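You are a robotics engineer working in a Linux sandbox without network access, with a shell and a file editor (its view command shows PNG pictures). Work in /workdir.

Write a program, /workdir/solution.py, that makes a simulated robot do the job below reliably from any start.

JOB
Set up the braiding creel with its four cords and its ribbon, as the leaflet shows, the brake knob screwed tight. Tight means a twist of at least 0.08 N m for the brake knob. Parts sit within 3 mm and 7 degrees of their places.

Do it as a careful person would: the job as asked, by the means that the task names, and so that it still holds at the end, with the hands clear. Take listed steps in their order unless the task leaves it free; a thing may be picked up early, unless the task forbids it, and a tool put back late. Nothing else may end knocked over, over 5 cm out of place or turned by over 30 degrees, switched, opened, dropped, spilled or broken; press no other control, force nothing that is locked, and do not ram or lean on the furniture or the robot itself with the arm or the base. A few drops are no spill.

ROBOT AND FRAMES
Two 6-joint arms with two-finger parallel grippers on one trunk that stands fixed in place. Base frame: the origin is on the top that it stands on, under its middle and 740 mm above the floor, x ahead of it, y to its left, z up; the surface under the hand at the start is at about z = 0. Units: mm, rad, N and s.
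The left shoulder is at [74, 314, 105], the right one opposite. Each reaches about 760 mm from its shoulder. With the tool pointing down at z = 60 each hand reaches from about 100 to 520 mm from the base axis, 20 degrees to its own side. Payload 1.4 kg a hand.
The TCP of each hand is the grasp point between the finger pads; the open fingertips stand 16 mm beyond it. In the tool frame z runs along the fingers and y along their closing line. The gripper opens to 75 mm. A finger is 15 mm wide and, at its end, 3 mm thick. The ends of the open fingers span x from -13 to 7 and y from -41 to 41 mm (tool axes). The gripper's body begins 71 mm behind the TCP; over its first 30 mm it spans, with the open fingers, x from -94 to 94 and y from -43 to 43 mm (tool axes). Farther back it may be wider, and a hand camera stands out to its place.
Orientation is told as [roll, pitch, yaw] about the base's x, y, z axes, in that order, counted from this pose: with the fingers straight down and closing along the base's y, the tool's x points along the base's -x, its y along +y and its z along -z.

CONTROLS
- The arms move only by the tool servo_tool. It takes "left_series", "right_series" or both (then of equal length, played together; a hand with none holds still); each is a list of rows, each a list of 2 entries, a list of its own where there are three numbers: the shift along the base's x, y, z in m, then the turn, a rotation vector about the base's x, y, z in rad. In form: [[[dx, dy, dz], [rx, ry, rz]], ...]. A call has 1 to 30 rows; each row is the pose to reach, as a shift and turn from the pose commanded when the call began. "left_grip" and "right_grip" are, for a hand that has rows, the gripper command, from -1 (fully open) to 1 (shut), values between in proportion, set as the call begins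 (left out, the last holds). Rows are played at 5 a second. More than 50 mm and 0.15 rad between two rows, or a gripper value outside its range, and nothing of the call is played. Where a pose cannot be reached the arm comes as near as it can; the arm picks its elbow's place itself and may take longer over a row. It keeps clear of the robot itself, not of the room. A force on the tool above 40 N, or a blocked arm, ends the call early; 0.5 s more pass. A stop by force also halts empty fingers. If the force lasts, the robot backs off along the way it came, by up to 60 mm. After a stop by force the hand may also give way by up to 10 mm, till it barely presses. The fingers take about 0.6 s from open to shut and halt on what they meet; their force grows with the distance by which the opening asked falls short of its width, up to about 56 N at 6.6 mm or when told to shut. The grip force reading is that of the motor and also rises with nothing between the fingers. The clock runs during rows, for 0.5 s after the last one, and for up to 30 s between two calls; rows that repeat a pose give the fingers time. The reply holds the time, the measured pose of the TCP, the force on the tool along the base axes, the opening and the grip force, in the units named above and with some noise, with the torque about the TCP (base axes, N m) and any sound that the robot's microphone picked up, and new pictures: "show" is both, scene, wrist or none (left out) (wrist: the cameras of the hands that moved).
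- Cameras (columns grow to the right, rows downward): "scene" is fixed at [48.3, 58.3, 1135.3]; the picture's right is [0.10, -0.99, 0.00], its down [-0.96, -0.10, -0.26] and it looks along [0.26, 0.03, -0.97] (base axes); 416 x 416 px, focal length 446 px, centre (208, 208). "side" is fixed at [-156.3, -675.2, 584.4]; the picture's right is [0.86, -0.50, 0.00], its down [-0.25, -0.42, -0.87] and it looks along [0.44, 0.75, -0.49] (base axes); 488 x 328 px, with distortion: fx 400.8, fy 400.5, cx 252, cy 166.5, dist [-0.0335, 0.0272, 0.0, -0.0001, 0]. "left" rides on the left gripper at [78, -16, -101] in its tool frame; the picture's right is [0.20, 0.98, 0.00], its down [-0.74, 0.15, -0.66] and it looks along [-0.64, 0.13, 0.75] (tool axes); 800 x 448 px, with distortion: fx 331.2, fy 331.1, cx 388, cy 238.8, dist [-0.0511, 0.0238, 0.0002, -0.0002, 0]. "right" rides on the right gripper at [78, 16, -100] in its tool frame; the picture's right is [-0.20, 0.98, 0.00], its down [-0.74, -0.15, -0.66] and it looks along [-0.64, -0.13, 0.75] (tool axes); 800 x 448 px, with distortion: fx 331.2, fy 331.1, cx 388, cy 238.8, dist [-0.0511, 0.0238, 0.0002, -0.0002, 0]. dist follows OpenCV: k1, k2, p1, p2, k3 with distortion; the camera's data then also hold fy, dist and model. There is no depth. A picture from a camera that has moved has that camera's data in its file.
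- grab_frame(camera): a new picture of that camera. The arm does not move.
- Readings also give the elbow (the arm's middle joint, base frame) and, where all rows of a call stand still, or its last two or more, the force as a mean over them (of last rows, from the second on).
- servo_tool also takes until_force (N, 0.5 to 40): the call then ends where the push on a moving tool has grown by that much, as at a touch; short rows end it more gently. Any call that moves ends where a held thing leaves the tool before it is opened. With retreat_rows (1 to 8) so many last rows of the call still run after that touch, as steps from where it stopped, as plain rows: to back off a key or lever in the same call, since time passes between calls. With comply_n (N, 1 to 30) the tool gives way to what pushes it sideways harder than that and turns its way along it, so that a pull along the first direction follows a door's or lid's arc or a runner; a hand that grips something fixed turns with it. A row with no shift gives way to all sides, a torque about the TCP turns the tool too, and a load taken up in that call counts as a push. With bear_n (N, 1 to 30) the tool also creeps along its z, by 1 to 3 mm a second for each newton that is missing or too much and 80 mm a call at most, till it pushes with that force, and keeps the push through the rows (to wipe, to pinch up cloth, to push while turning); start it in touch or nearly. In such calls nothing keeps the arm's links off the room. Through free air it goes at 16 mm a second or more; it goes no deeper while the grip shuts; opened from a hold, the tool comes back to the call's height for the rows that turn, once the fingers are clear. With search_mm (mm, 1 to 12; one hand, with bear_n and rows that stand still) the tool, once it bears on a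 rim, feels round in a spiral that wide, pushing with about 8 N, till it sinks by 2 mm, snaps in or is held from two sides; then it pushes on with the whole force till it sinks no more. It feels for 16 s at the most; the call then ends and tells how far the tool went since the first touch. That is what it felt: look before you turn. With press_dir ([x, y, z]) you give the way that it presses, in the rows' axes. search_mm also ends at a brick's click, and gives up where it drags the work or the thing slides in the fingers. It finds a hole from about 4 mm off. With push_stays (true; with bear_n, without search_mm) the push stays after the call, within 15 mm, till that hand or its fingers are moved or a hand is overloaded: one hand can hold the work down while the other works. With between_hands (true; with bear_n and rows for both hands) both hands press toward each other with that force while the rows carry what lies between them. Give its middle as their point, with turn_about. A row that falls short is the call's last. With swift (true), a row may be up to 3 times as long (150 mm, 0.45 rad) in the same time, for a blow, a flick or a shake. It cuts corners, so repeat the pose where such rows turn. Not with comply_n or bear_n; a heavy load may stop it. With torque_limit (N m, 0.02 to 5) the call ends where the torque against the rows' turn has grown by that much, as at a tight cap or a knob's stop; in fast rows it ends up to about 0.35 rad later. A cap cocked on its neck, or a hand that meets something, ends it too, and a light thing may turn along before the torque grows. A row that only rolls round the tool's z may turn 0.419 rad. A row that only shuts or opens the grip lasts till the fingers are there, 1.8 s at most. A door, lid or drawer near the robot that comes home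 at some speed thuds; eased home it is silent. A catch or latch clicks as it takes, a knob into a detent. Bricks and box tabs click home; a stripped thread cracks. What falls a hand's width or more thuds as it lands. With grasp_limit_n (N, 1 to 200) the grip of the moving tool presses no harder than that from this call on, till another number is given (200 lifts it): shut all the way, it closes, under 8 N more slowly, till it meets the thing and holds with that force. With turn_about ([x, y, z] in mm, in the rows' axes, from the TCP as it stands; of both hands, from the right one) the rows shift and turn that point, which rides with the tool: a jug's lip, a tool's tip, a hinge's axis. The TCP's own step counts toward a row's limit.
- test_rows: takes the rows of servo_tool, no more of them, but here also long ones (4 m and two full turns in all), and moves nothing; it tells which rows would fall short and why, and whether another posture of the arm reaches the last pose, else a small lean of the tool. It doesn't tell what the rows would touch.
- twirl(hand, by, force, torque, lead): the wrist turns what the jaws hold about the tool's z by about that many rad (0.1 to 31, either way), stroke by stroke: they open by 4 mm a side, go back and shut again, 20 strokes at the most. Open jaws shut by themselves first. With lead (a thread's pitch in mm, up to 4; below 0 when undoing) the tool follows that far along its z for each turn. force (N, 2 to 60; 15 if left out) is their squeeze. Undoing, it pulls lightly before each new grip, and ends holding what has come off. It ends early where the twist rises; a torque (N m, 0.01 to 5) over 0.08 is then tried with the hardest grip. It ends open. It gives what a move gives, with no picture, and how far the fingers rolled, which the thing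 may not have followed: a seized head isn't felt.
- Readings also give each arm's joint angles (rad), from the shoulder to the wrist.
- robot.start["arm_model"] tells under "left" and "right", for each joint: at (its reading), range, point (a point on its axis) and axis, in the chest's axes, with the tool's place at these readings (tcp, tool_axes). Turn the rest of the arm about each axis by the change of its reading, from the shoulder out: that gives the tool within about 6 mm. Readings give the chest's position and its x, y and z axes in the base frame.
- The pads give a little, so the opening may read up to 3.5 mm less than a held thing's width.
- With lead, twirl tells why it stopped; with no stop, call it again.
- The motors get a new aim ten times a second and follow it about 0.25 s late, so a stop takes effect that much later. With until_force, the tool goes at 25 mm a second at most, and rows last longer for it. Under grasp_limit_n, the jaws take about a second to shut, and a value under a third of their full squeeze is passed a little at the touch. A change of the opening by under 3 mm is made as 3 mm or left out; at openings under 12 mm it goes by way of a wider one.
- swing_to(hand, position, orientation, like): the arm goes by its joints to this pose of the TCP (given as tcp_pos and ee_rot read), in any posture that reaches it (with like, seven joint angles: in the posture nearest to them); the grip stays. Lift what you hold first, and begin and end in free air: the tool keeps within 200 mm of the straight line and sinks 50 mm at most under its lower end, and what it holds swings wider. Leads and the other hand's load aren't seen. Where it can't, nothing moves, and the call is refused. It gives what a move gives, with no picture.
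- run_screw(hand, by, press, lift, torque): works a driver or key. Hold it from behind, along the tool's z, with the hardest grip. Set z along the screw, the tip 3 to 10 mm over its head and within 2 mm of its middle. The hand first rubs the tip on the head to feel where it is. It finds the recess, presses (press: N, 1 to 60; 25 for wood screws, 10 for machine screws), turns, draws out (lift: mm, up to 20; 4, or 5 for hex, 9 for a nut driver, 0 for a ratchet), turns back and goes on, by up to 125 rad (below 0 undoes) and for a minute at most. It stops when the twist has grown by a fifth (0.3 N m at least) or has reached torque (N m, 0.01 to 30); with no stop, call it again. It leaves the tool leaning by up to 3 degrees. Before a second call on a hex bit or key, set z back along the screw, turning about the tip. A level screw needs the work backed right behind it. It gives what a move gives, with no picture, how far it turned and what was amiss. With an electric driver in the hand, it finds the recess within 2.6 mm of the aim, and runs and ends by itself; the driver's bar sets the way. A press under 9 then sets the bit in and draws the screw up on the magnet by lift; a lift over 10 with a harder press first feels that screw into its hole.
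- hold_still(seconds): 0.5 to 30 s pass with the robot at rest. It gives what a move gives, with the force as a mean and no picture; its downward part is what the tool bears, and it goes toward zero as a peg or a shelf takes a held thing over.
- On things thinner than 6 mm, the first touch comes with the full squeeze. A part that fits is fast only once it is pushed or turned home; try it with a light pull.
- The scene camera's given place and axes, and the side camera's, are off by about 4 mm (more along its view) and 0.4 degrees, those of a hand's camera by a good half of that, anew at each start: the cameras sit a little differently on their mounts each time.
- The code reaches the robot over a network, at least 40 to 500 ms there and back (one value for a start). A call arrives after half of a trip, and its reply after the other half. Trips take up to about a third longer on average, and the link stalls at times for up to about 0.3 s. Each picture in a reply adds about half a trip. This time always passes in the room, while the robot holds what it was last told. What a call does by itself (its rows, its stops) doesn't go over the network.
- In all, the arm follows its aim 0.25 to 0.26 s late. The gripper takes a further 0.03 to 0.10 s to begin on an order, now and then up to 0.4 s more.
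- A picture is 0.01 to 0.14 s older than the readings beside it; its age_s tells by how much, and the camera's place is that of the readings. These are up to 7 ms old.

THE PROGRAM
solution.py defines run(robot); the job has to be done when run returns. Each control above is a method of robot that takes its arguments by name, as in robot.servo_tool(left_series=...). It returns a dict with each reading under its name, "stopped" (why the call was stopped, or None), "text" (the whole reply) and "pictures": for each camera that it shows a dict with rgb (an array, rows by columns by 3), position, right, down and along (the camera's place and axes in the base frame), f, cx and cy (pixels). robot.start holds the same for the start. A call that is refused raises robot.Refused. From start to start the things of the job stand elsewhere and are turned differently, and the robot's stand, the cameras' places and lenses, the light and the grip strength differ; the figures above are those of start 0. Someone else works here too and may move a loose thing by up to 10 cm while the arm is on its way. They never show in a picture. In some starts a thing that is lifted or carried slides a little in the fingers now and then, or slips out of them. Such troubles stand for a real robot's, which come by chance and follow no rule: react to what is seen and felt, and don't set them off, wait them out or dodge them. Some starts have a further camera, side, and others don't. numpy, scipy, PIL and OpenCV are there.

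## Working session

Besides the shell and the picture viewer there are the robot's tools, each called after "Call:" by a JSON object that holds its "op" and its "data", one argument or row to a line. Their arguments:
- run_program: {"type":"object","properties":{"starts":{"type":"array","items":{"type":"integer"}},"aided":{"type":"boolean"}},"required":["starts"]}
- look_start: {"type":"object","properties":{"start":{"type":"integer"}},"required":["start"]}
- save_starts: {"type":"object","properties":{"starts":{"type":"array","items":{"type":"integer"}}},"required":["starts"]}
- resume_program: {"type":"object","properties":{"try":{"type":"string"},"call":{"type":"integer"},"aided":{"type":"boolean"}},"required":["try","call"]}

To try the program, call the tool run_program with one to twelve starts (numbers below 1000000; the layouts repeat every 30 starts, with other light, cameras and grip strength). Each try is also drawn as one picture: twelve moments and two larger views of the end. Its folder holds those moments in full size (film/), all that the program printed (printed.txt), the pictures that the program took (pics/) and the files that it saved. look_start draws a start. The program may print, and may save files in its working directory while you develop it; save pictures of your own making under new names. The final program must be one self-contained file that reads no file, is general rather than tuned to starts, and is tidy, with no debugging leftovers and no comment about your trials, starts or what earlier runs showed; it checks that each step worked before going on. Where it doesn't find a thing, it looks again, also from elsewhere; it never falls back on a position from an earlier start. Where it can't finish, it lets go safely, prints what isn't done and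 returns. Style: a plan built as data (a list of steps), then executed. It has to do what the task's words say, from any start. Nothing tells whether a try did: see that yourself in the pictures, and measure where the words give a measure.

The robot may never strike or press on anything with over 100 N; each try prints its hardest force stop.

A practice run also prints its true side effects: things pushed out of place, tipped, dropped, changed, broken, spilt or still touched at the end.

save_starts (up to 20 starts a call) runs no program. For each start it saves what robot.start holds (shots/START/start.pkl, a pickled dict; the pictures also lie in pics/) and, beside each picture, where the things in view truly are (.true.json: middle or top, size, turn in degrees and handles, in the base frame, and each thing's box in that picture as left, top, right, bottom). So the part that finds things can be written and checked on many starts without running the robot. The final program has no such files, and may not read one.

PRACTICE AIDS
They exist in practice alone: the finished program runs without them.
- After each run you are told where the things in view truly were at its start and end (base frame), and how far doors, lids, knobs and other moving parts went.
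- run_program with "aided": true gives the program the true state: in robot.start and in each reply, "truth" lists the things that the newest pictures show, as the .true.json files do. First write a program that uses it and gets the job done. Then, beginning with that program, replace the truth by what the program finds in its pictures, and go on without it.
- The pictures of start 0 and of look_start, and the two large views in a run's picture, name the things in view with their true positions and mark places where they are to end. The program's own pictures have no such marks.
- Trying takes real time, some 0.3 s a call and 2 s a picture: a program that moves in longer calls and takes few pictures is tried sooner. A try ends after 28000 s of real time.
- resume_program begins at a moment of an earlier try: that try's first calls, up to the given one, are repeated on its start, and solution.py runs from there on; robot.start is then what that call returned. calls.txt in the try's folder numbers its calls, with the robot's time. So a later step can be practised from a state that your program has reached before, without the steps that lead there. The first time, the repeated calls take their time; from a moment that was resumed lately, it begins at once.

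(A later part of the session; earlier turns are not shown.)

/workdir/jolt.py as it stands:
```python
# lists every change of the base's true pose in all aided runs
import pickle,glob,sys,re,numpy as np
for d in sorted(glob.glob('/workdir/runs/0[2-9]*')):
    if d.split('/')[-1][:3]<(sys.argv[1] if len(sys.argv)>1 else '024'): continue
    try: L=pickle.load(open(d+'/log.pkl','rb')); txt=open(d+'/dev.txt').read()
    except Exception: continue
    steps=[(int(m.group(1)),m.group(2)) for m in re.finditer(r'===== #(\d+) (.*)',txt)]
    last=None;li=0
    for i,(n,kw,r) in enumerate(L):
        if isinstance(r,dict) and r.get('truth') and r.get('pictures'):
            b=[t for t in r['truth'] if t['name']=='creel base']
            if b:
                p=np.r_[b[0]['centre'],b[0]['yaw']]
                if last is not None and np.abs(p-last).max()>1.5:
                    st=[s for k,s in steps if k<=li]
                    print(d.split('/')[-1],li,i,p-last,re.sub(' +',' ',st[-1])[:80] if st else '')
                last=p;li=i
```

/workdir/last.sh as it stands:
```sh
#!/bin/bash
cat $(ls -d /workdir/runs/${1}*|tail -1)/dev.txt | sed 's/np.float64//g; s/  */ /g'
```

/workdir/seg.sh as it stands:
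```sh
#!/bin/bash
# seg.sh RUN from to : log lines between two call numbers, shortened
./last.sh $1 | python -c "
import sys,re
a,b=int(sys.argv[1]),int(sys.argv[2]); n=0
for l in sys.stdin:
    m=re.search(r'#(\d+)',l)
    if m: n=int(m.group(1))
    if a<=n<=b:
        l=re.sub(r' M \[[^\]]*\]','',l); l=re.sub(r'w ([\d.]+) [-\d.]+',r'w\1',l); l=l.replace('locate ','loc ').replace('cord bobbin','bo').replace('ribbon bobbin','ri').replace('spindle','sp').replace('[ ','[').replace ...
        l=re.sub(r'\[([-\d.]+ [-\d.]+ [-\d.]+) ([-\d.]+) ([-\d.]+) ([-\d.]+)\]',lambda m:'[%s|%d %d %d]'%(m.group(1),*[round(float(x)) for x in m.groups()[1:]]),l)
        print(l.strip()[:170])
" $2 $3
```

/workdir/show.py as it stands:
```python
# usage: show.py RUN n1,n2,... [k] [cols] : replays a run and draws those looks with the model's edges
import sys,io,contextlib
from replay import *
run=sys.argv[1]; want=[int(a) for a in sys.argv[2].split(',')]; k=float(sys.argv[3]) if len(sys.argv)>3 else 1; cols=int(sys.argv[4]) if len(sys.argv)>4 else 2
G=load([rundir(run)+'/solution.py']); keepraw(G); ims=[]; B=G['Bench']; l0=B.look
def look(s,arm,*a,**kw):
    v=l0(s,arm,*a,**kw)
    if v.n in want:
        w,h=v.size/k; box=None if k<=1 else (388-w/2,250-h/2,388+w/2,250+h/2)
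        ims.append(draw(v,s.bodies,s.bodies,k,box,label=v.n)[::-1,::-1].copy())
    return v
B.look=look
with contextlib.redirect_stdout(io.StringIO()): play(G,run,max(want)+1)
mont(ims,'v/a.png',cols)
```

Call:
{"op": "run_program", "data": {
  "starts": [176,173,183,193,204,209],
  "aided": true
}}

```text
start 176: the program ran to its end; ended at 1635 s after 660 calls; force stops 0; side effects: none; picture: runs/046_start176/film.png
truly, at the start (base frame, mm): creel base middle [340.0, 160.0, 61.0], turned 0.0 degrees; creel spindle middle [481.0, 424.0, 51.0], turned -40.0 degrees; cord bobbin middle [387.0, 465.0, 34.0], turned -42.0 degrees; creel spindle middle [380.0, 300.0, 52.0], turned -90.0 degrees; cord bobbin middle [236.0, 417.0, 34.0], turned -21.0 degrees; creel spindle middle [569.0, 473.0, 10.0], turned 121.0 degrees; cord bobbin middle [218.0, 347.0, 34.0], turned -15.0 degrees; creel spindle middle [450.0, 300.0, 52.0], turned -90.0 degrees; cord bobbin middle [295.0, 300.0, 34.0], turned -90.0 degrees; ribbon bobbin middle [260.0, -247.0, 18.0], turned -116.0 degrees; brake disc middle [245.0, 12.0, 15.0], turned 171.0 degrees; guide comb middle [410.0, -175.0, 36.0], turned -90.0 degrees; brake knob middle [470.0, -269.0, 20.0], turned 85.0 degrees; napkin middle [275.0, 663.0, 19.0], its own corners [[280.0, 776.0, 1.0], [317.0, 684.0, 1.0], [235.0, 569.0, 1.0], [190.0, 722.0, 1.0]], 33% lying open; blue work board middle [340.0, 100.0, 13.0], turned -90.0 degrees; leaflet middle [620.0, 100.0, 133.0], turned -89.0 degrees
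truly, at the end (base frame, mm): creel base middle [340.0, 160.0, 61.0], turned 0.0 degrees; creel spindle middle [273.0, 201.0, 59.0], turned -83.0 degrees; cord bobbin middle [451.0, 148.0, 68.0], turned -98.0 degrees; creel spindle middle [405.0, 201.0, 59.0], turned -121.0 degrees; cord bobbin middle [406.0, 201.0, 68.0], turned -67.0 degrees; creel spindle middle [227.0, 149.0, 59.0], turned 90.0 degrees; cord bobbin middle [227.0, 148.0, 68.0], turned -120.0 degrees; creel spindle middle [452.0, 149.0, 59.0], turned -110.0 degrees; cord bobbin middle [274.0, 200.0, 68.0], turned -126.0 degrees; ribbon bobbin middle [340.0, 176.0, 82.0], turned -56.0 degrees; brake disc middle [339.0, 175.0, 97.0], turned -153.0 degrees; guide comb middle [339.0, 107.0, 60.0], turned 180.0 degrees; brake knob middle [340.0, 175.0, 113.0], turned 158.0 degrees; napkin middle [275.0, 663.0, 19.0], its own corners [[280.0, 776.0, 1.0], [317.0, 684.0, 1.0], [235.0, 569.0, 1.0], [190.0, 722.0, 1.0]], 33% lying open; blue work board middle [340.0, 100.0, 13.0], turned -90.0 degrees
Looking again: the right arm was stopped: stopped in row 25 (right hand): the held thing left the tool; the commanded pose is now the measured one
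Looking again: the left arm was stopped: stopped in row 5 (left hand): the held thing left the tool; the commanded pose is now the measured one
Looking again: the spindle is not where it was
Looking again: the left arm was stopped: stopped in row 2 (left hand): the held thing left the tool; the commanded pose is now the measured one
The creel is set up.

start 173: the program ran to its end; ended at 1012 s after 489 calls; force stops 0; side effects: none; picture: runs/046_start173/film.png
truly, at the start (base frame, mm): creel base middle [390.0, 160.0, 61.0], turned 0.0 degrees; creel spindle middle [539.0, 392.0, 51.0], turned -106.0 degrees; cord bobbin middle [508.0, 499.0, 34.0], turned 51.0 degrees; creel spindle middle [542.0, 57.0, 51.0], turned -88.0 degrees; cord bobbin middle [281.0, 366.0, 34.0], turned -153.0 degrees; creel spindle middle [462.0, 425.0, 51.0], turned 160.0 degrees; cord bobbin middle [368.0, 431.0, 34.0], turned -127.0 degrees; creel spindle middle [477.0, 45.0, 51.0], turned -127.0 degrees; cord bobbin middle [372.0, 299.0, 34.0], turned -158.0 degrees; ribbon bobbin middle [323.0, -283.0, 18.0], turned 77.0 degrees; brake disc middle [504.0, -297.0, 15.0], turned 35.0 degrees; guide comb middle [460.0, -175.0, 36.0], turned -90.0 degrees; brake knob middle [501.0, -235.0, 20.0], turned -121.0 degrees; napkin middle [325.0, 663.0, 19.0], its own corners [[330.0, 776.0, 1.0], [367.0, 684.0, 1.0], [285.0, 569.0, 1.0], [240.0, 722.0, 1.0]], 33% lying open; blue work board middle [390.0, 100.0, 13.0], turned -90.0 degrees
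truly, at the end (base frame, mm): creel base middle [390.0, 160.0, 61.0], turned 0.0 degrees; creel spindle middle [456.0, 200.0, 59.0], turned -125.0 degrees; cord bobbin middle [277.0, 149.0, 68.0], turned 3.0 degrees; creel spindle middle [278.0, 148.0, 59.0], turned -100.0 degrees; cord bobbin middle [323.0, 200.0, 68.0], turned 177.0 degrees; creel spindle middle [501.0, 148.0, 59.0], turned 129.0 degrees; cord bobbin middle [456.0, 200.0, 68.0], turned -163.0 degrees; creel spindle middle [323.0, 200.0, 59.0], turned -120.0 degrees; cord bobbin middle [502.0, 147.0, 68.0], turned 157.0 degrees; ribbon bobbin middle [389.0, 175.0, 82.0], turned 105.0 degrees; brake disc middle [389.0, 174.0, 97.0], turned 112.0 degrees; guide comb middle [389.0, 107.0, 60.0], turned -180.0 degrees; brake knob middle [389.0, 175.0, 113.0], turned -4.0 degrees; napkin middle [325.0, 663.0, 19.0], its own corners [[330.0, 776.0, 1.0], [367.0, 684.0, 1.0], [285.0, 569.0, 1.0], [240.0, 722.0, 1.0]], 33% lying open
The creel is set up.

start 183: the program ran to its end; ended at 1216 s after 538 calls; force stops 0; side effects: none; picture: runs/046_start183/film.png
truly, at the start (base frame, mm): creel base middle [375.0, 104.0, 61.0], turned 2.0 degrees; creel spindle middle [593.0, 439.0, 10.0], turned 58.0 degrees; cord bobbin middle [458.0, 442.0, 34.0], turned 62.0 degrees; creel spindle middle [378.0, 235.0, 51.0], turned 100.0 degrees; cord bobbin middle [269.0, 429.0, 34.0], turned -82.0 degrees; creel spindle middle [543.0, 359.0, 42.0], turned 31.0 degrees; cord bobbin middle [241.0, 280.0, 34.0], turned 116.0 degrees; creel spindle middle [455.0, -14.0, 51.0], turned 14.0 degrees; cord bobbin middle [316.0, 276.0, 34.0], turned 39.0 degrees; ribbon bobbin middle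 [445.0, -324.0, 18.0], turned 3.0 degrees; brake disc middle [338.0, -326.0, 15.0], turned -30.0 degrees; guide comb middle [457.0, -228.0, 36.0], turned -88.0 degrees; brake knob middle [426.0, -260.0, 20.0], turned -88.0 degrees; blue work board middle [377.0, 44.0, 13.0], turned -88.0 degrees; napkin middle [325.0, 613.0, 19.0], its own corners [[330.0, 726.0, 1.0], [367.0, 634.0, 1.0], [284.0, 519.0, 1.0], [240.0, 672.0, 1.0]], 33% lying open; leaflet middle [677.0, 45.0, 133.0], turned -90.0 degrees
truly, at the end (base frame, mm): creel base middle [375.0, 105.0, 61.0], turned 2.0 degrees; creel spindle middle [263.0, 89.0, 59.0], turned -66.0 degrees; cord bobbin middle [486.0, 97.0, 68.0], turned -6.0 degrees; creel spindle middle [487.0, 97.0, 59.0], turned 78.0 degrees; cord bobbin middle [439.0, 148.0, 68.0], turned -131.0 degrees; creel spindle middle [440.0, 147.0, 59.0], turned -3.0 degrees; cord bobbin middle [264.0, 88.0, 68.0], turned 39.0 degrees; creel spindle middle [307.0, 142.0, 59.0], turned 47.0 degrees; cord bobbin middle [307.0, 143.0, 68.0], turned 10.0 degrees; ribbon bobbin middle [376.0, 120.0, 82.0], turned 0.0 degrees; brake disc middle [376.0, 119.0, 97.0], turned 52.0 degrees; guide comb middle [377.0, 51.0, 60.0], turned -178.0 degrees; brake knob middle [375.0, 120.0, 113.0], turned -13.0 degrees; napkin middle [325.0, 613.0, 19.0], its own corners [[330.0, 726.0, 1.0], [367.0, 634.0, 1.0], [284.0, 519.0, 1.0], [240.0, 672.0, 1.0]], 33% lying open
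Looking again: the cord bobbin is not where it was
The creel is set up.

start 193: the program ran to its end; ended at 2049 s after 754 calls; force stops 0; side effects: none; picture: runs/046_start193/film.png
truly, at the start (base frame, mm): creel base middle [390.0, 110.0, 61.0], turned 0.0 degrees; creel spindle middle [439.0, 473.0, 51.0], turned -158.0 degrees; cord bobbin middle [561.0, 397.0, 32.0], turned -130.0 degrees; creel spindle middle [526.0, -35.0, 51.0], turned 119.0 degrees; cord bobbin middle [351.0, 347.0, 34.0], turned -30.0 degrees; creel spindle middle [480.0, 418.0, 51.0], turned -147.0 degrees; cord bobbin middle [323.0, 421.0, 34.0], turned 153.0 degrees; creel spindle middle [539.0, 178.0, 17.0], turned 60.0 degrees; cord bobbin middle [333.0, 247.0, 34.0], turned 38.0 degrees; ribbon bobbin middle [313.0, -271.0, 18.0], turned -134.0 degrees; brake disc middle [319.0, -388.0, 15.0], turned -38.0 degrees; guide comb middle [460.0, -225.0, 36.0], turned -90.0 degrees; brake knob middle [509.0, -288.0, 20.0], turned -122.0 degrees; napkin middle [325.0, 613.0, 19.0], its own corners [[330.0, 726.0, 1.0], [367.0, 634.0, 1.0], [285.0, 519.0, 1.0], [240.0, 672.0, 1.0]], 33% lying open; blue work board middle [390.0, 50.0, 13.0], turned -90.0 degrees; leaflet middle [664.0, 58.0, 133.0], turned -90.0 degrees
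truly, at the end (base frame, mm): creel base middle [390.0, 110.0, 61.0], turned 0.0 degrees; creel spindle middle [456.0, 151.0, 59.0], turned 152.0 degrees; cord bobbin middle [278.0, 98.0, 68.0], turned 154.0 degrees; creel spindle middle [324.0, 151.0, 59.0], turned 162.0 degrees; cord bobbin middle [456.0, 151.0, 68.0], turned -51.0 degrees; creel spindle middle [502.0, 98.0, 59.0], turned 146.0 degrees; cord bobbin middle [501.0, 99.0, 68.0], turned 83.0 degrees; cord bobbin middle [323.0, 151.0, 68.0], turned 23.0 degrees; ribbon bobbin middle [391.0, 125.0, 82.0], turned -128.0 degrees; brake disc middle [390.0, 125.0, 97.0], turned 40.0 degrees; guide comb middle [389.0, 57.0, 60.0], turned 180.0 degrees; brake knob middle [390.0, 125.0, 113.0], turned 49.0 degrees; napkin middle [325.0, 613.0, 19.0], its own corners [[330.0, 726.0, 1.0], [367.0, 634.0, 1.0], [285.0, 519.0, 1.0], [240.0, 672.0, 1.0]], 33% lying open
Looking again: the right arm was stopped: stopped in row 20 (right hand): the held thing left the tool; the commanded pose is now the measured one
Looking again: the brake knob did not stay where it was put
Looking again: the spindle did not stay where it was put
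The creel is set up.

start 204: the program ran to its end; ended at 1260 s after 507 calls; force stops 0; side effects: none; picture: runs/046_start204/film.png
truly, at the start (base frame, mm): creel base middle [340.0, 160.0, 61.0], turned 0.0 degrees; creel spindle middle [488.0, 479.0, 51.0], turned -28.0 degrees; cord bobbin middle [517.0, 391.0, 30.0], turned 22.0 degrees; creel spindle middle [472.0, 55.0, 51.0], turned 67.0 degrees; cord bobbin middle [378.0, 489.0, 34.0], turned -10.0 degrees; creel spindle middle [406.0, 432.0, 51.0], turned 132.0 degrees; cord bobbin middle [266.0, 434.0, 34.0], turned 121.0 degrees; creel spindle middle [526.0, 315.0, 15.0], turned 95.0 degrees; cord bobbin middle [334.0, 26.0, 34.0], turned 104.0 degrees; ribbon bobbin middle [429.0, -321.0, 18.0], turned -78.0 degrees; brake disc middle [250.0, -325.0, 15.0], turned -111.0 degrees; guide comb middle [410.0, -175.0, 36.0], turned -90.0 degrees; brake knob middle [324.0, -151.0, 20.0], turned 3.0 degrees; napkin middle [275.0, 663.0, 19.0], its own corners [[280.0, 776.0, 1.0], [317.0, 684.0, 1.0], [235.0, 569.0, 1.0], [190.0, 722.0, 1.0]], 33% lying open; blue work board middle [340.0, 100.0, 13.0], turned -90.0 degrees; leaflet middle [625.0, 86.0, 133.0], turned -92.0 degrees
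truly, at the end (base frame, mm): creel base middle [339.0, 161.0, 61.0], turned 0.0 degrees; creel spindle middle [273.0, 201.0, 59.0], turned -75.0 degrees; cord bobbin middle [228.0, 148.0, 68.0], turned -39.0 degrees; creel spindle middle [406.0, 201.0, 59.0], turned 85.0 degrees; cord bobbin middle [451.0, 149.0, 68.0], turned -59.0 degrees; creel spindle middle [451.0, 149.0, 59.0], turned 96.0 degrees; cord bobbin middle [274.0, 200.0, 68.0], turned 49.0 degrees; creel spindle middle [228.0, 149.0, 59.0], turned -133.0 degrees; cord bobbin middle [406.0, 200.0, 68.0], turned 129.0 degrees; ribbon bobbin middle [340.0, 175.0, 82.0], turned 3.0 degrees; brake disc middle [340.0, 176.0, 97.0], turned -28.0 degrees; guide comb middle [339.0, 108.0, 60.0], turned 180.0 degrees; brake knob middle [339.0, 176.0, 113.0], turned 74.0 degrees; napkin middle [275.0, 663.0, 19.0], its own corners [[280.0, 776.0, 1.0], [317.0, 684.0, 1.0], [235.0, 569.0, 1.0], [190.0, 722.0, 1.0]], 33% lying open; blue work board middle [340.0, 100.0, 13.0], turned -90.0 degrees
The creel is set up.

start 209: the program ran to its end; ended at 985 s after 467 calls; force stops 0; side effects: none; picture: runs/046_start209/film.png
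truly, at the start (base frame, mm): creel base middle [389.0, 107.0, 61.0], turned 0.0 degrees; creel spindle middle [504.0, 395.0, 51.0], turned -153.0 degrees; cord bobbin middle [448.0, 480.0, 34.0], turned -58.0 degrees; creel spindle middle [421.0, -16.0, 51.0], turned 114.0 degrees; cord bobbin middle [311.0, 433.0, 34.0], turned 40.0 degrees; creel spindle middle [459.0, 363.0, 51.0], turned -27.0 degrees; cord bobbin middle [371.0, 355.0, 34.0], turned 51.0 degrees; creel spindle middle [500.0, 247.0, 52.0], turned -90.0 degrees; cord bobbin middle [343.0, 261.0, 34.0], turned 108.0 degrees; ribbon bobbin middle [318.0, -188.0, 18.0], turned 107.0 degrees; brake disc middle [410.0, -309.0, 15.0], turned 131.0 degrees; guide comb middle [457.0, -228.0, 36.0], turned -90.0 degrees; brake knob middle [375.0, -384.0, 20.0], turned 170.0 degrees; napkin middle [325.0, 613.0, 19.0], its own corners [[330.0, 726.0, 1.0], [367.0, 634.0, 1.0], [284.0, 519.0, 1.0], [240.0, 672.0, 1.0]], 33% lying open; blue work board middle [389.0, 47.0, 13.0], turned -90.0 degrees
truly, at the end (base frame, mm): creel base middle [388.0, 108.0, 61.0], turned 0.0 degrees; creel spindle middle [323.0, 148.0, 59.0], turned 169.0 degrees; cord bobbin middle [322.0, 148.0, 68.0], turned -89.0 degrees; creel spindle middle [276.0, 96.0, 59.0], turned 130.0 degrees; cord bobbin middle [499.0, 95.0, 68.0], turned -32.0 degrees; creel spindle middle [454.0, 147.0, 59.0], turned -49.0 degrees; cord bobbin middle [276.0, 96.0, 68.0], turned 3.0 degrees; creel spindle middle [500.0, 95.0, 59.0], turned -130.0 degrees; cord bobbin middle [454.0, 147.0, 68.0], turned 103.0 degrees; ribbon bobbin middle [389.0, 123.0, 82.0], turned 116.0 degrees; brake disc middle [388.0, 123.0, 97.0], turned 149.0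 degrees; guide comb middle [387.0, 55.0, 60.0], turned 179.0 degrees; brake knob middle [389.0, 123.0, 113.0], turned -111.0 degrees; napkin middle [325.0, 613.0, 19.0], its own corners [[330.0, 726.0, 1.0], [367.0, 634.0, 1.0], [284.0, 519.0, 1.0], [240.0, 672.0, 1.0]], 33% lying open
The creel is set up.
```

```bash
cd /workdir; for s in 176 183 193; do echo "--- $s"; ./last.sh "046*start$s" | grep "^===" | grep -v "entered\|torque" | cut -c1-130 | grep -B1 -A2 TROUBLE; done; python jolt.py 046 | tail -20
```

```text
--- 176
===== #88 brake knob R t8 p32 r6/-6 c2.9 [ 130 -428 9]>[ -65 -160 9] 1s
===== TROUBLE #102 the right arm was stopped: stopped in row 25 (right hand): the held thing left the tool; the commanded pose is 
===== TROUBLE #105 the brake knob has left the fingers
===== survey #151 47s leaflet [184. -61. -0.]
===== #151 brake knob L t88 p32 r106/-2 c4.7 [ -55 -145 25]>[ -70 -151 25] 31s
--
===== #348 spindle L t110 p24 r-25/-23 c10.2 [188 315 13]>[-125 -135 24] 49s
===== TROUBLE #360 the left arm was stopped: stopped in row 5 (left hand): the held thing left the tool; the commanded pose is now
===== TROUBLE #363 the spindle has left the fingers
===== survey #399 43s leaflet [184. -61. -0.]
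===== #399 spindle L t122 p10 r-34/-22 c10.4 [192 340 15]>[-125 -135 24] 48s
===== TROUBLE #401 the spindle is not where it was
===== survey #437 42s leaflet [184. -61. -0.]
===== #437 spindle L t122 p10 r-35/-22 c10.3 [192 342 15]>[-125 -135 24] 51s
===== TROUBLE #452 the left arm was stopped: stopped in row 2 (left hand): the held thing left the tool; the commanded pose is now
===== TROUBLE #455 the spindle has left the fingers
===== survey #491 45s leaflet [184. -61. -0.]
===== #491 spindle R t-60 p10 r-43/67 c7.9 [ -10 -133 24]>[ -65 -115 9] 3s
--- 183
===== #397 cord bobbin L t16 p44 r-7/9 c0.2 [-53 174 9]>[66 40 43] seat 1s
===== TROUBLE #399 the cord bobbin is not where it was
===== survey #429 20s leaflet [203. -67. -0.]
===== #429 cord bobbin L t16 p44 r3/9 c0.2 [-95 327 9]>[66 40 43] seat 1s
--- 193
===== #178 brake knob R t8 p32 r1/7 c4.4 [ 119 -398 9]>[ -5 -160 9] 4s
===== TROUBLE #188 the right arm was stopped: stopped in row 20 (right hand): the held thing left the tool; the commanded pose is 
===== TROUBLE #191 the brake knob has left the fingers
===== survey #244 59s leaflet [178. -51. -0.]
===== #244 brake knob L t143 p32 r-84/-7 c7.2 [ 35 -124 30]>[ -70 -151 31] 38s
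===== TROUBLE #262 the brake knob did not stay where it was put
===== survey #305 54s leaflet [178. -50. -0.]
===== #305 brake knob L t8 p32 r6/-2 c1.3 [ -85 -138 9]>[ 0 15 102] seat 1s
--
===== #498 spindle R t-60 p10 r-49/66 c8.1 [-126 -139 24]>[-125 -160 9] 3s
===== TROUBLE #516 the spindle did not stay where it was put
===== survey #564 56s leaflet [179. -51. -0.]
===== #564 spindle L t-68 p10 r1/-60 c8.0 [-148 -147 27]>[-125 115 9] 5s
```

```bash
cd /workdir && ./seg.sh "046*start193" 244 263 | cut -c1-150 | grep -v "^look\|miss" | tail -8; ./seg.sh "046*start193" 498 517 | cut -c1-150 | grep -v "^look"; echo; ./seg.sh "046*start176" 395 402 | cut -c1-170;./seg.sh "046*start176" 437 441 | cut -c1-170;  python show.py 046_start176 401
```

```text
loc brake knob 0.70 [0.5 -0.4 -0.|10 2 9] [-69.6 -147.1 47.2] err [0.6 1.4 1.8] tilt 109/109
loc brake knob 0.71 [0.6 -0.5 -0.1|20 0 30] [-69.5 -147.2 47.1] err [0.8 1.4 1.7] tilt 109/109
loc brake knob 0.66 [0.7 -0.7 -0.2|47 0 67] [-69.4 -147.5 47.] err [1.2 1.5 1.4] tilt 109/110
regard [-69.6 -147.2 47.2] err [0.6 1.3 1.8] tilt 109/109
#260 grip F [0.0 0.2 1.4] w48.4 [-66.3 -154.5 31.3]
loc brake knob 0.21 [-7.6 11.3 0.|0 0 47] [-77.8 -139.8 24.7] err [12.9 -9.6 4.7] tilt 0/90
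===== TROUBLE #262 the brake knob did not stay where it was put
#263 grip F [-0.9 0.2 -0.7] w48.4
loc sp 0.81 [-0.8 -3.8 0.|0 0 1] [-125.8 -138.9 24.] err [1.2 -0.6 -0.1] tilt 97/97
===== #498 sp R t-60 p10 r-49/66 c8.1 [-126 -139 24]>[-125 -160 9] 3s
loc sp 0.90 [-0.1 0.9 0.6|1 0 -4] [-125.9 -138. 24.5] err [0.9 0.3 0.4] tilt 97/97
loc sp 0.89 [-0.1 1. 0.5|1 0 -4] [-125.9 -137.9 24.5] err [0.9 0.4 0.3] tilt 97/97
loc sp 0.89 [-0.1 1. 0.5|1 0 -4] [-125.9 -137.9 24.5] err [0.9 0.4 0.3] tilt 97/97
#504 miss [0.9 0.6 1.4|5 2 1] F [-1.2 -1.5 -1.0] w25.7
#505 miss [-0.3 -0.6 0.1|2 1 -2] F [-0.2 -1.2 0.9] w25.7
loc sp 0.87 [-0.4 -0.7 0.1|1 0 6] [-126.4 -138.7 24.6] err [0.8 -0.4 0.5] tilt 97/97
loc sp 0.87 [-0.4 -0.9 0.1|0 0 5] [-126.4 -138.9 24.7] err [0.7 -0.6 0.5] tilt 97/97
loc sp 0.87 [-0.4 -1. 0.2|0 0 5] [-126.4 -139. 24.7] err [0.7 -0.7 0.6] tilt 97/97
#507 miss [0.6 0. -0.5|1 4 -3] F [-0.2 -0.1 0.0] w25.7
#508 grip F [0.0 -1.6 3.1] w8.6
loc sp 0.73 [0.5 -1.7 1.5|10 -1 4] [-126. -140.7 26.6] err [0.3 -2.3 1.8] tilt 97/98
loc sp 0.73 [0.4 -1.7 1.5|10 -1 5] [-126.1 -140.7 26.6] err [0.3 -2.3 1.9] tilt 97/98
loc sp 0.74 [0. -2.6 5.|49 -1 9] [-126.5 -141.7 30.1] err [0. -3. 3.7] tilt 97/100
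regard [-125.9 -140.7 26.4] err [0.4 -2.3 1.7] tilt 97/98
loc sp 0.09 [0. -0.2 -0.2|7 4 0] [-124.2 -157.8 32.5] err [3.2 -2.1 22.5] tilt 2/1
loc sp 0.24 [0.6 -1.4 -0.3|19 51 0] [-123.7 -159. 32.5] err [5.7 -3.8 22.4] tilt 2/3
loc sp 0.45 [5.4 -4.5 12.|34 53 -1] [-118.9 -162.1 44.7] err [10.6 -7.5 34.6] tilt 2/4
regard [-118.9 -162.1 44.5] err [10.6 -7.6 34.4] tilt 2/4
#513 miss [2.6 7.5 31.7|121 87 -40] F [1.0 -1.9 11.4] w8.6 [-126.3 -146.9 39.]
#514 grip F [-0.7 -1.4 6.9] w25.7 [-127.1 -155.1 18.]
loc sp 0.27 [0.7 5.7 0.|0 0 0] [-124.3 -154.3 9.] err [43.7 -42.3 35.] tilt 106/0
===== TROUBLE #516 the sp did not stay where it was put
#517 grip F [0.2 -0.7 -0.9] w25.7

look l #395 [1.2 -0.2 0.1|-2 1 -5] 184/189
look l #397 [0.1 0.4 -1.2|-2 -2 3] 193/200
look l #399 [-1.3 0.3 -1.|0 -4 0] 217/234
leads sp 3 0.59[233 329 10] t97 0.58[233 329 10] t97 0.52[233 328 9] t96 0.43[191 340 12] t88 0.26[234 333 10] t97 0.21[255 322 10] t97
===== survey #399 43s leaflet [184. -61. -0.]
found comb [70.3 -334.4 9.2] True err [0. 0.6 0.2] tilt 0/0
found bo [-44.6 139.4 9.1] True err [0.4 -0.6 0.1] tilt 0/0
found bo [47.4 304.6 9.] True err [0.4 -0.4 -0.] tilt 0/0
found bo [-121.5 186.3 9.1] True err [0.5 -0.7 0.1] tilt 0/0
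found bo [-103.5 256.6 9.1] True err [0.5 -0.4 0.1] tilt 0/0
found sp [191.6 340.2 14.7] True err [-1. -0.4 -0.4] tilt 97/97
===== #399 sp L t122 p10 r-34/-22 c10.4 [192 340 15]>[-125 -135 24] 48s
look l #401 UNPLACED [0. 0. 0.|0 0 0] 0/0
loc sp 0.11 [0.4 0.8 0.2|0 0 28] [192. 341. 14.9] err [-0.4 1.6 -0.2] tilt 97/97
loc sp 0.12 [0.3 0.8 0.3|0 0 28] [191.9 341. 15.] err [-0.5 1.6 -0.1] tilt 97/97
loc sp 0.28 [-1.9 4.2 -0.9|0 0 38] [189.7 344.4 13.8] err [-2.6 5.4 -1.4] tilt 97/97
===== TROUBLE #401 the sp is not where it was
#402 grip F [-0.5 -0.3 -1.0] w26.0
look l #437 [-1.8 -0. -1.2|-1 -3 0] 216/232
leads sp 3 0.58[233 330 9] t97 0.58[233 330 9] t97 0.51[233 329 9] t96 0.44[191 341 12] t88 0.21[256 322 10] t97 0.15[229 339 10] t97
===== survey #437 42s leaflet [184. -61. -0.]
found comb [70.2 -334.3 9.2] True err [0. 0.7 0.2] tilt 0/0
found bo [-44.6 139.4 9.1] True err [0.4 -0.6 0.1] tilt 0/0
found bo [-121.5 186.3 9.1] True err [0.5 -0.7 0.1] tilt 0/0
found bo [47.3 304.6 9.] True err [0.3 -0.4 -0.] tilt 0/0
found bo [-103.6 256.6 9.1] True err [0.4 -0.4 0.1] tilt 0/0
found sp [192. 341.5 14.6] True err [-0.8 -0.4 -0.5] tilt 97/97
===== #437 sp L t122 p10 r-35/-22 c10.3 [192 342 15]>[-125 -135 24] 51s
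look l #439 UNPLACED [0. 0. 0.|0 0 0] 0/0
loc sp 0.17 [-1. 0.9 -0.5|0 0 16] [190.9 342.4 14.1] err [-1.7 1.1 -1.] tilt 97/97
loc sp 0.17 [-0.9 1. 0.2|0 0 13] [191.1 342.5 14.9] err [-1.6 1.1 -0.3] tilt 97/97
loc sp 0.72 [3.9 3.7 -2.7|0 0 0] [195.8 345.3 11.9] err [3. 3.3 -3.2] tilt 97/97
#440 miss [1.1 0.1 4.8|4 -10 -2] F [-3.3 -2.2 -0.9] w26.0
#441 miss [-0.4 -0.8 -2.|-7 9 1] F [0.4 -0.7 1.0] w26.0
```

View /workdir/v/a.png

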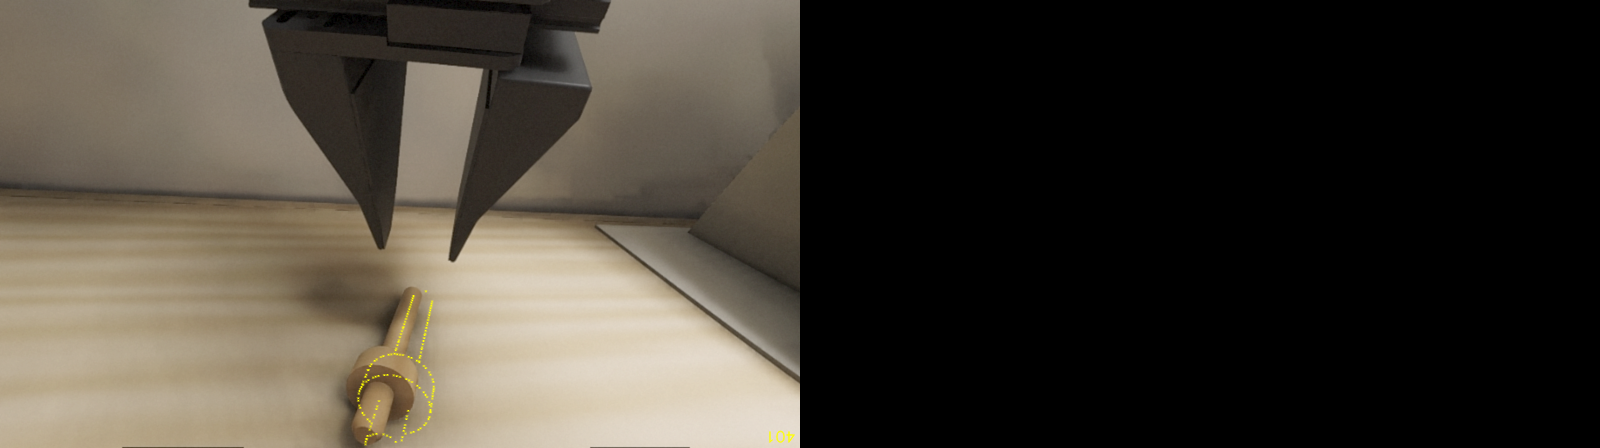

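```bash
cd /workdir && cat > t60.py <<'EOF'
import re,glob,numpy as np,sys
num=lambda s:np.array([float(x) for x in re.findall(r'-?\d+\.?\d*(?:e-?\d+)?',s)])
tot=0; sl=[]
for d in sorted(glob.glob('runs/03[0-9]_*')+glob.glob('runs/04[2-46-9]*')+glob.glob('runs/028*')+glob.glob('runs/05*')):
    try: lines=open(d+'/dev.txt').read().split('\n')
    except: continue
    if any('inject [' in l and 'inject [0. 0. 0.]' not in l for l in lines): continue
    for i,l in enumerate(lines):
        if l.startswith('  regard') and 'err' in l and 'held' in lines[i-4] and 'err' in lines[i-4]:
            tot+=1; e=num(re.search(r'err \[(.*?)\]',l).group(1)); e0=num(re.search(r'err \[(.*?)\]',lines[i-4]).group(1))
            if np.abs(e0).max()>4 or np.abs(e).max()>3.5:
                kind=re.search(r'locate (\D+)',lines[i-1]).group(1)
                print(d[5:],re.search(r'#\d+',lines[i-4]).group(0),kind,'before',e0,'after',e,[re.search(r' (\d\.\d\d)',x).group(1) for x in lines[i-3:i]],l.split('tilt')[1])
print(tot)
EOF
python t60.py | cut -c1-150
```

```text
034_start142 #457 cord bobbin  before [ 0.7  1.5 -0.8] after [ 9.4  5.5 -4.2] ['0.53', '0.62', '0.63']  14/13
034_start142 #460 cord bobbin  before [ 7.9  4.8 -0.9] after [ 7.4  4.2 -0.8] ['0.74', '0.73', '0.73']  1/1
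034_start142 #501 comb  before [-0.2 -8.7  1. ] after [-1.  -8.5 -0.3] ['0.64', '0.61', '0.48']  1/1
034_start142 #504 comb  before [-6.8  0.9 -1.3] after [-6.9  1.2  4.6] ['0.56', '0.64', '0.64']  1/1
034_start142 #507 comb  before [-7.   1.5  5.3] after [-7.1  1.7  5.6] ['0.67', '0.65', '0.67']  1/0
034_start142 #514 comb  before [-7.  1.  5.] after [-7.  1.  5.] ['0.66', '0.66', '0.63']  1/1
034_start142 #521 comb  before [-6.8  1.3  5.3] after [-6.8  1.3  5.4] ['0.65', '0.60', '0.56']  1/0
034_start142 #528 comb  before [-7.1  1.5  5.3] after [-7.1  1.5  5.1] ['0.65', '0.65', '0.66']  1/0
034_start142 #535 comb  before [-7.   1.1  5. ] after [-7.1  1.1  5.1] ['0.66', '0.63', '0.67']  1/0
034_start142 #542 comb  before [-6.6  1.   4.4] after [-6.6  1.   4.4] ['0.63', '0.46', '0.57']  1/0
034_start142 #549 comb  before [-6.8  1.   5.1] after [-6.9  1.   5. ] ['0.65', '0.65', '0.68']  1/0
034_start142 #556 comb  before [-7.3  1.6  4.5] after [-7.3  1.6  4.8] ['0.65', '0.63', '0.66']  1/0
034_start142 #563 comb  before [-7.   1.5  4.8] after [-6.9  1.5  4.6] ['0.64', '0.63', '0.69']  1/0
034_start142 #570 comb  before [-7.2  1.4  4.7] after [-7.3  1.5  4.9] ['0.62', '0.58', '0.70']  1/1
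034_start142 #577 comb  before [-7.3  1.5  4.6] after [-7.2  1.5  4.4] ['0.65', '0.65', '0.71']  1/0
034_start142 #584 comb  before [-7.5  1.2  5.1] after [-7.5  1.2  5.2] ['0.62', '0.63', '0.65']  1/0
034_start142 #591 comb  before [-6.7  1.7  4.2] after [-6.7  1.7  4.2] ['0.65', '0.63', '0.62']  1/0
034_start142 #600 comb  before [-1.4 -8.9  7. ] after [-1.4 -8.8  6.2] ['0.71', '0.68', '0.75']  2/1
034_start142 #645 comb  before [ -0.3 -11.3   0. ] after [-0.7 -7.8 -0.2] ['0.55', '0.59', '0.58']  7/4
034_start142 #648 comb  before [-7.2  1.4  0.6] after [-6.   0.4  1.5] ['0.66', '0.66', '0.67']  3/2
034_start142 #651 comb  before [-5.3  0.3  1. ] after [-5.9  0.8  1.8] ['0.68', '0.58', '0.50']  4/1
034_start142 #658 comb  before [-5.8  1.2  2.1] after [-5.5  0.9  1.8] ['0.69', '0.69', '0.67']  4/1
034_start142 #665 comb  before [-5.5  0.3  1.1] after [-6.   0.4  1.4] ['0.68', '0.67', '0.71']  5/1
034_start142 #672 comb  before [-6.4  0.6  2. ] after [-6.9  0.4  2.1] ['0.63', '0.66', '0.65']  4/1
034_start142 #679 comb  before [-6.9  1.   1.8] after [-7.   1.1  1.8] ['0.60', '0.57', '0.64']  5/0
034_start142 #686 comb  before [-6.8  0.2  1.9] after [-6.2  0.2  1.3] ['0.67', '0.68', '0.68']  5/0
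034_start142 #693 comb  before [-5.9  1.   1.1] after [-5.3  1.1  1.8] ['0.66', '0.67', '0.65']  5/2
034_start142 #700 comb  before [-5.5  0.3  2.5] after [-6.1  0.3  2.7] ['0.66', '0.59', '0.60']  3/1
034_start142 #707 comb  before [-6.   0.2  2.3] after [-5.2  0.3  2. ] ['0.63', '0.65', '0.67']  4/0
034_start142 #714 comb  before [-5.7  0.8  2.4] after [-6.7  0.8  2.4] ['0.63', '0.57', '0.59']  4/2
034_start142 #721 comb  before [-6.4  0.8  1.5] after [-6.   0.6  2.5] ['0.64', '0.72', '0.67']  5/1
034_start142 #728 comb  before [-6.5  0.8  2.5] after [-7.   1.   3.1] ['0.67', '0.55', '0.59']  6/1
034_start142 #735 comb  before [-6.3  0.5  2.8] after [-5.6  0.5  1.1] ['0.61', '0.63', '0.66']  6/2
034_start142 #744 comb  before [-0.3 -7.5  1.1] after [-0.3 -5.7  0.6] ['0.66', '0.68', '0.68']  10/6
034_start65 #51 ribbon bobbin  before [0.3 0.4 4.6] after [ 0.4  0.2 -1.8] ['0.20', '0.81', '0.81']  2/0
034_start84 #75 ribbon bobbin  before [-0.1 -0.1  4.6] after [-0.2 -0.  -1.2] ['0.27', '0.90', '0.90']  0/0
034_start84 #348 spindle  before [-6.3 -3.6  1.1] after [-9.2 -3.4  2.2] ['0.36', '0.65', '0.66']  16/3
034_start84 #529 cord bobbin  before [ 1.   1.9 -4.8] after [ 0.3  1.3 -2.3] ['0.61', '0.60', '0.61']  16/12
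035_start123 #202 brake knob  before [-5.6 -4.6  4.7] after [-4.4 -2.1  3.2] ['0.66', '0.67', '0.54']  54/56
035_start123 #205 brake knob  before [-0.4  1.1  7.4] after [-0.6  0.3  4.5] ['0.85', '0.85', '0.87']  3/1
035_start123 #403 spindle  before [-3.8 -0.5 -1.6] after [-3.8 -0.6 -1.7] ['0.14', '0.11', '0.18']  96/97
035_start123 #407 spindle  before [1.3 1.2 9.7] after [0.4 2.7 9.3] ['0.32', '0.32', '0.32']  108/97
035_start134 #56 ribbon bobbin  before [2.3 3.3 0. ] after [2.9 4.2 0.9] ['0.81', '0.81', '0.76']  0/0
042_start127 #51 ribbon bobbin  before [0.5 0.7 6.6] after [0.3 0.5 0.1] ['0.22', '0.88', '0.92']  4/1
042_start135 #49 ribbon bobbin  before [ 3.4 -1.6 -0.1] after [ 3.8 -1.9  0.3] ['0.74', '0.74', '0.80']  0/0
043_start150 #97 brake knob  before [1.6 4.8 2.3] after [1.7 4.9 3.2] ['0.87', '0.87', '0.89']  19/18
043_start150 #210 brake knob  before [1.1 5.2 2.1] after [0.9 5.1 2.9] ['0.87', '0.86', '0.86']  18/17
043_start150 #228 brake knob  before [2.2 6.6 1.6] after [0.9 6.1 3.1] ['0.87', '0.87', '0.89']  0/0
043_start150 #282 brake knob  before [ 0.7 -1.9  3.6] after [ 0.4 -1.8  5.4] ['0.81', '0.80', '0.78']  19/18
043_start150 #357 brake knob  before [1.  4.9 1. ] after [0.9 5.  2.6] ['0.88', '0.88', '0.87']  19/18
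043_start151 #321 brake knob  before [2.  0.  4.8] after [1.3 0.  5.8] ['0.81', '0.82', '0.80']  90/90
044_start171 #395 cord bobbin  before [ 1.1 -0.7 16.6] after [ 1.3 -0.7 16.8] ['0.34', '0.37', '0.42']  1/1
044_start171 #398 cord bobbin  before [ 1.1 -0.4 16.5] after [ 1.2 -0.4 16.4] ['0.36', '0.38', '0.41']  1/0
044_start175 #137 brake knob  before [ 0.3 -0.2  4.3] after [0.6 0.2 2.9] ['0.84', '0.85', '0.82']  0/0
044_start176 #336 spindle  before [-0.5  0.4 -8.3] after [ 1.7  2.  -5.2] ['0.20', '0.71', '0.58']  96/98
046_start173 #462 comb  before [-0.7 -4.1  0.6] after [-0.6 -4.1  0.6] ['0.72', '0.72', '0.71']  0/1
046_start176 #178 brake knob  before [ 1.3 -0.4  2.4] after [ 0.8 -0.2  4.5] ['0.88', '0.88', '0.87']  90/88
046_start176 #359 spindle  before [ 0.2  1.4 -4.7] after [ 1.2  1.7 -4.4] ['0.66', '0.66', '0.66']  96/98
046_start176 #449 spindle  before [ 0.8 -1.8 -3.8] after [ 1.2  1.4 -6. ] ['0.11', '0.74', '0.74']  96/98
046_start193 #512 spindle  before [ 3.  -1.5 22.7] after [10.6 -7.6 34.4] ['0.09', '0.24', '0.45']  2/4
046_start193 #733 comb  before [1.  0.  2.3] after [0.9 0.3 4.1] ['0.83', '0.83', '0.81']  5/1
046_start193 #736 comb  before [1.5 0.3 3.7] after [1.6 0.3 3.8] ['0.84', '0.84', '0.82']  5/1
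046_start209 #77 brake disc  before [ 3.4  0.3 -0.8] after [ 3.9 -1.  -0.8] ['0.81', '0.79', '0.80']  0/0
046_start209 #120 brake knob  before [ 4.9 -0.7  0.3] after [ 4.8 -0.5 -1.3] ['0.66', '0.67', '0.65']  0/0
1249
```

```bash
cd /workdir && ls src && wc -l src/* && cat build.sh && ls
```

```text
a_head.py
b_shapes.py
c_models.py
d_view.py
e_search.py
f_arm.py
g_bench.py
h_plan.py
i_work.py
   87 src/a_head.py
  137 src/b_shapes.py
  146 src/c_models.py
  193 src/d_view.py
  204 src/e_search.py
  251 src/f_arm.py
  126 src/g_bench.py
  274 src/h_plan.py
  397 src/i_work.py
 1815 total
#!/bin/bash
# build.sh            -> final program;  build.sh dev [extra.py ...] -> with logging tail
cd /workdir
if [ -z "$1" ]; then cat src/*.py > solution.py; else shift; cat src/*.py "$@" devtail.py > solution.py; fi
python -c "compile(open('solution.py').read(),'s','exec')" && wc -l solution.py
ba.py
ba2.py
bak
build.sh
cal.pkl
cal2.pkl
collect.py
collect2.py
dev.py
devtail.py
e1.py
e10.py
e2.py
e3.py
e4.py
e5.py
e6.py
e7.py
e8.py
e9.py
fs.py
g.pkl
ins.py
jolt.py
kn.py
last.sh
mk9.py
mkstate.py
montage.py
moved.py
pics
plot.py
raw.py
rel.py
replay.py
runs
seg.sh
shots
show.py
solution.py
src
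start0
state.py
t1.py
t10.py
t11.py
t12.py
t13.py
t14.py
t15.py
t16.py
t17.py
t18.py
t19.py
t2.py
t20.py
t21.py
t22.py
t23.py
t24.py
t25.py
t26.py
t27.py
t28.py
t29.py
t3.py
t30.py
t31.py
t32.py
t33.py
t34.py
t35.py
t36.py
t37.py
t38.py
t39.py
t4.py
t40.py
t41.py
t42.py
t43.py
t44.py
t45.py
t46.py
t47.py
t48.py
t49.py
t5.py
t50.py
t51.py
t52.py
t53.py
t54.py
t55.py
t56.py
t57.py
t58.py
t59.py
t6.py
t60.py
t7.py
t8.py
t9.py
tc.py
tr.py
tt.py
v
vlib.py
xc.py
xinj.py
xlib.py
xs1.py
xs2.py
xs3.py
xs4.py
```

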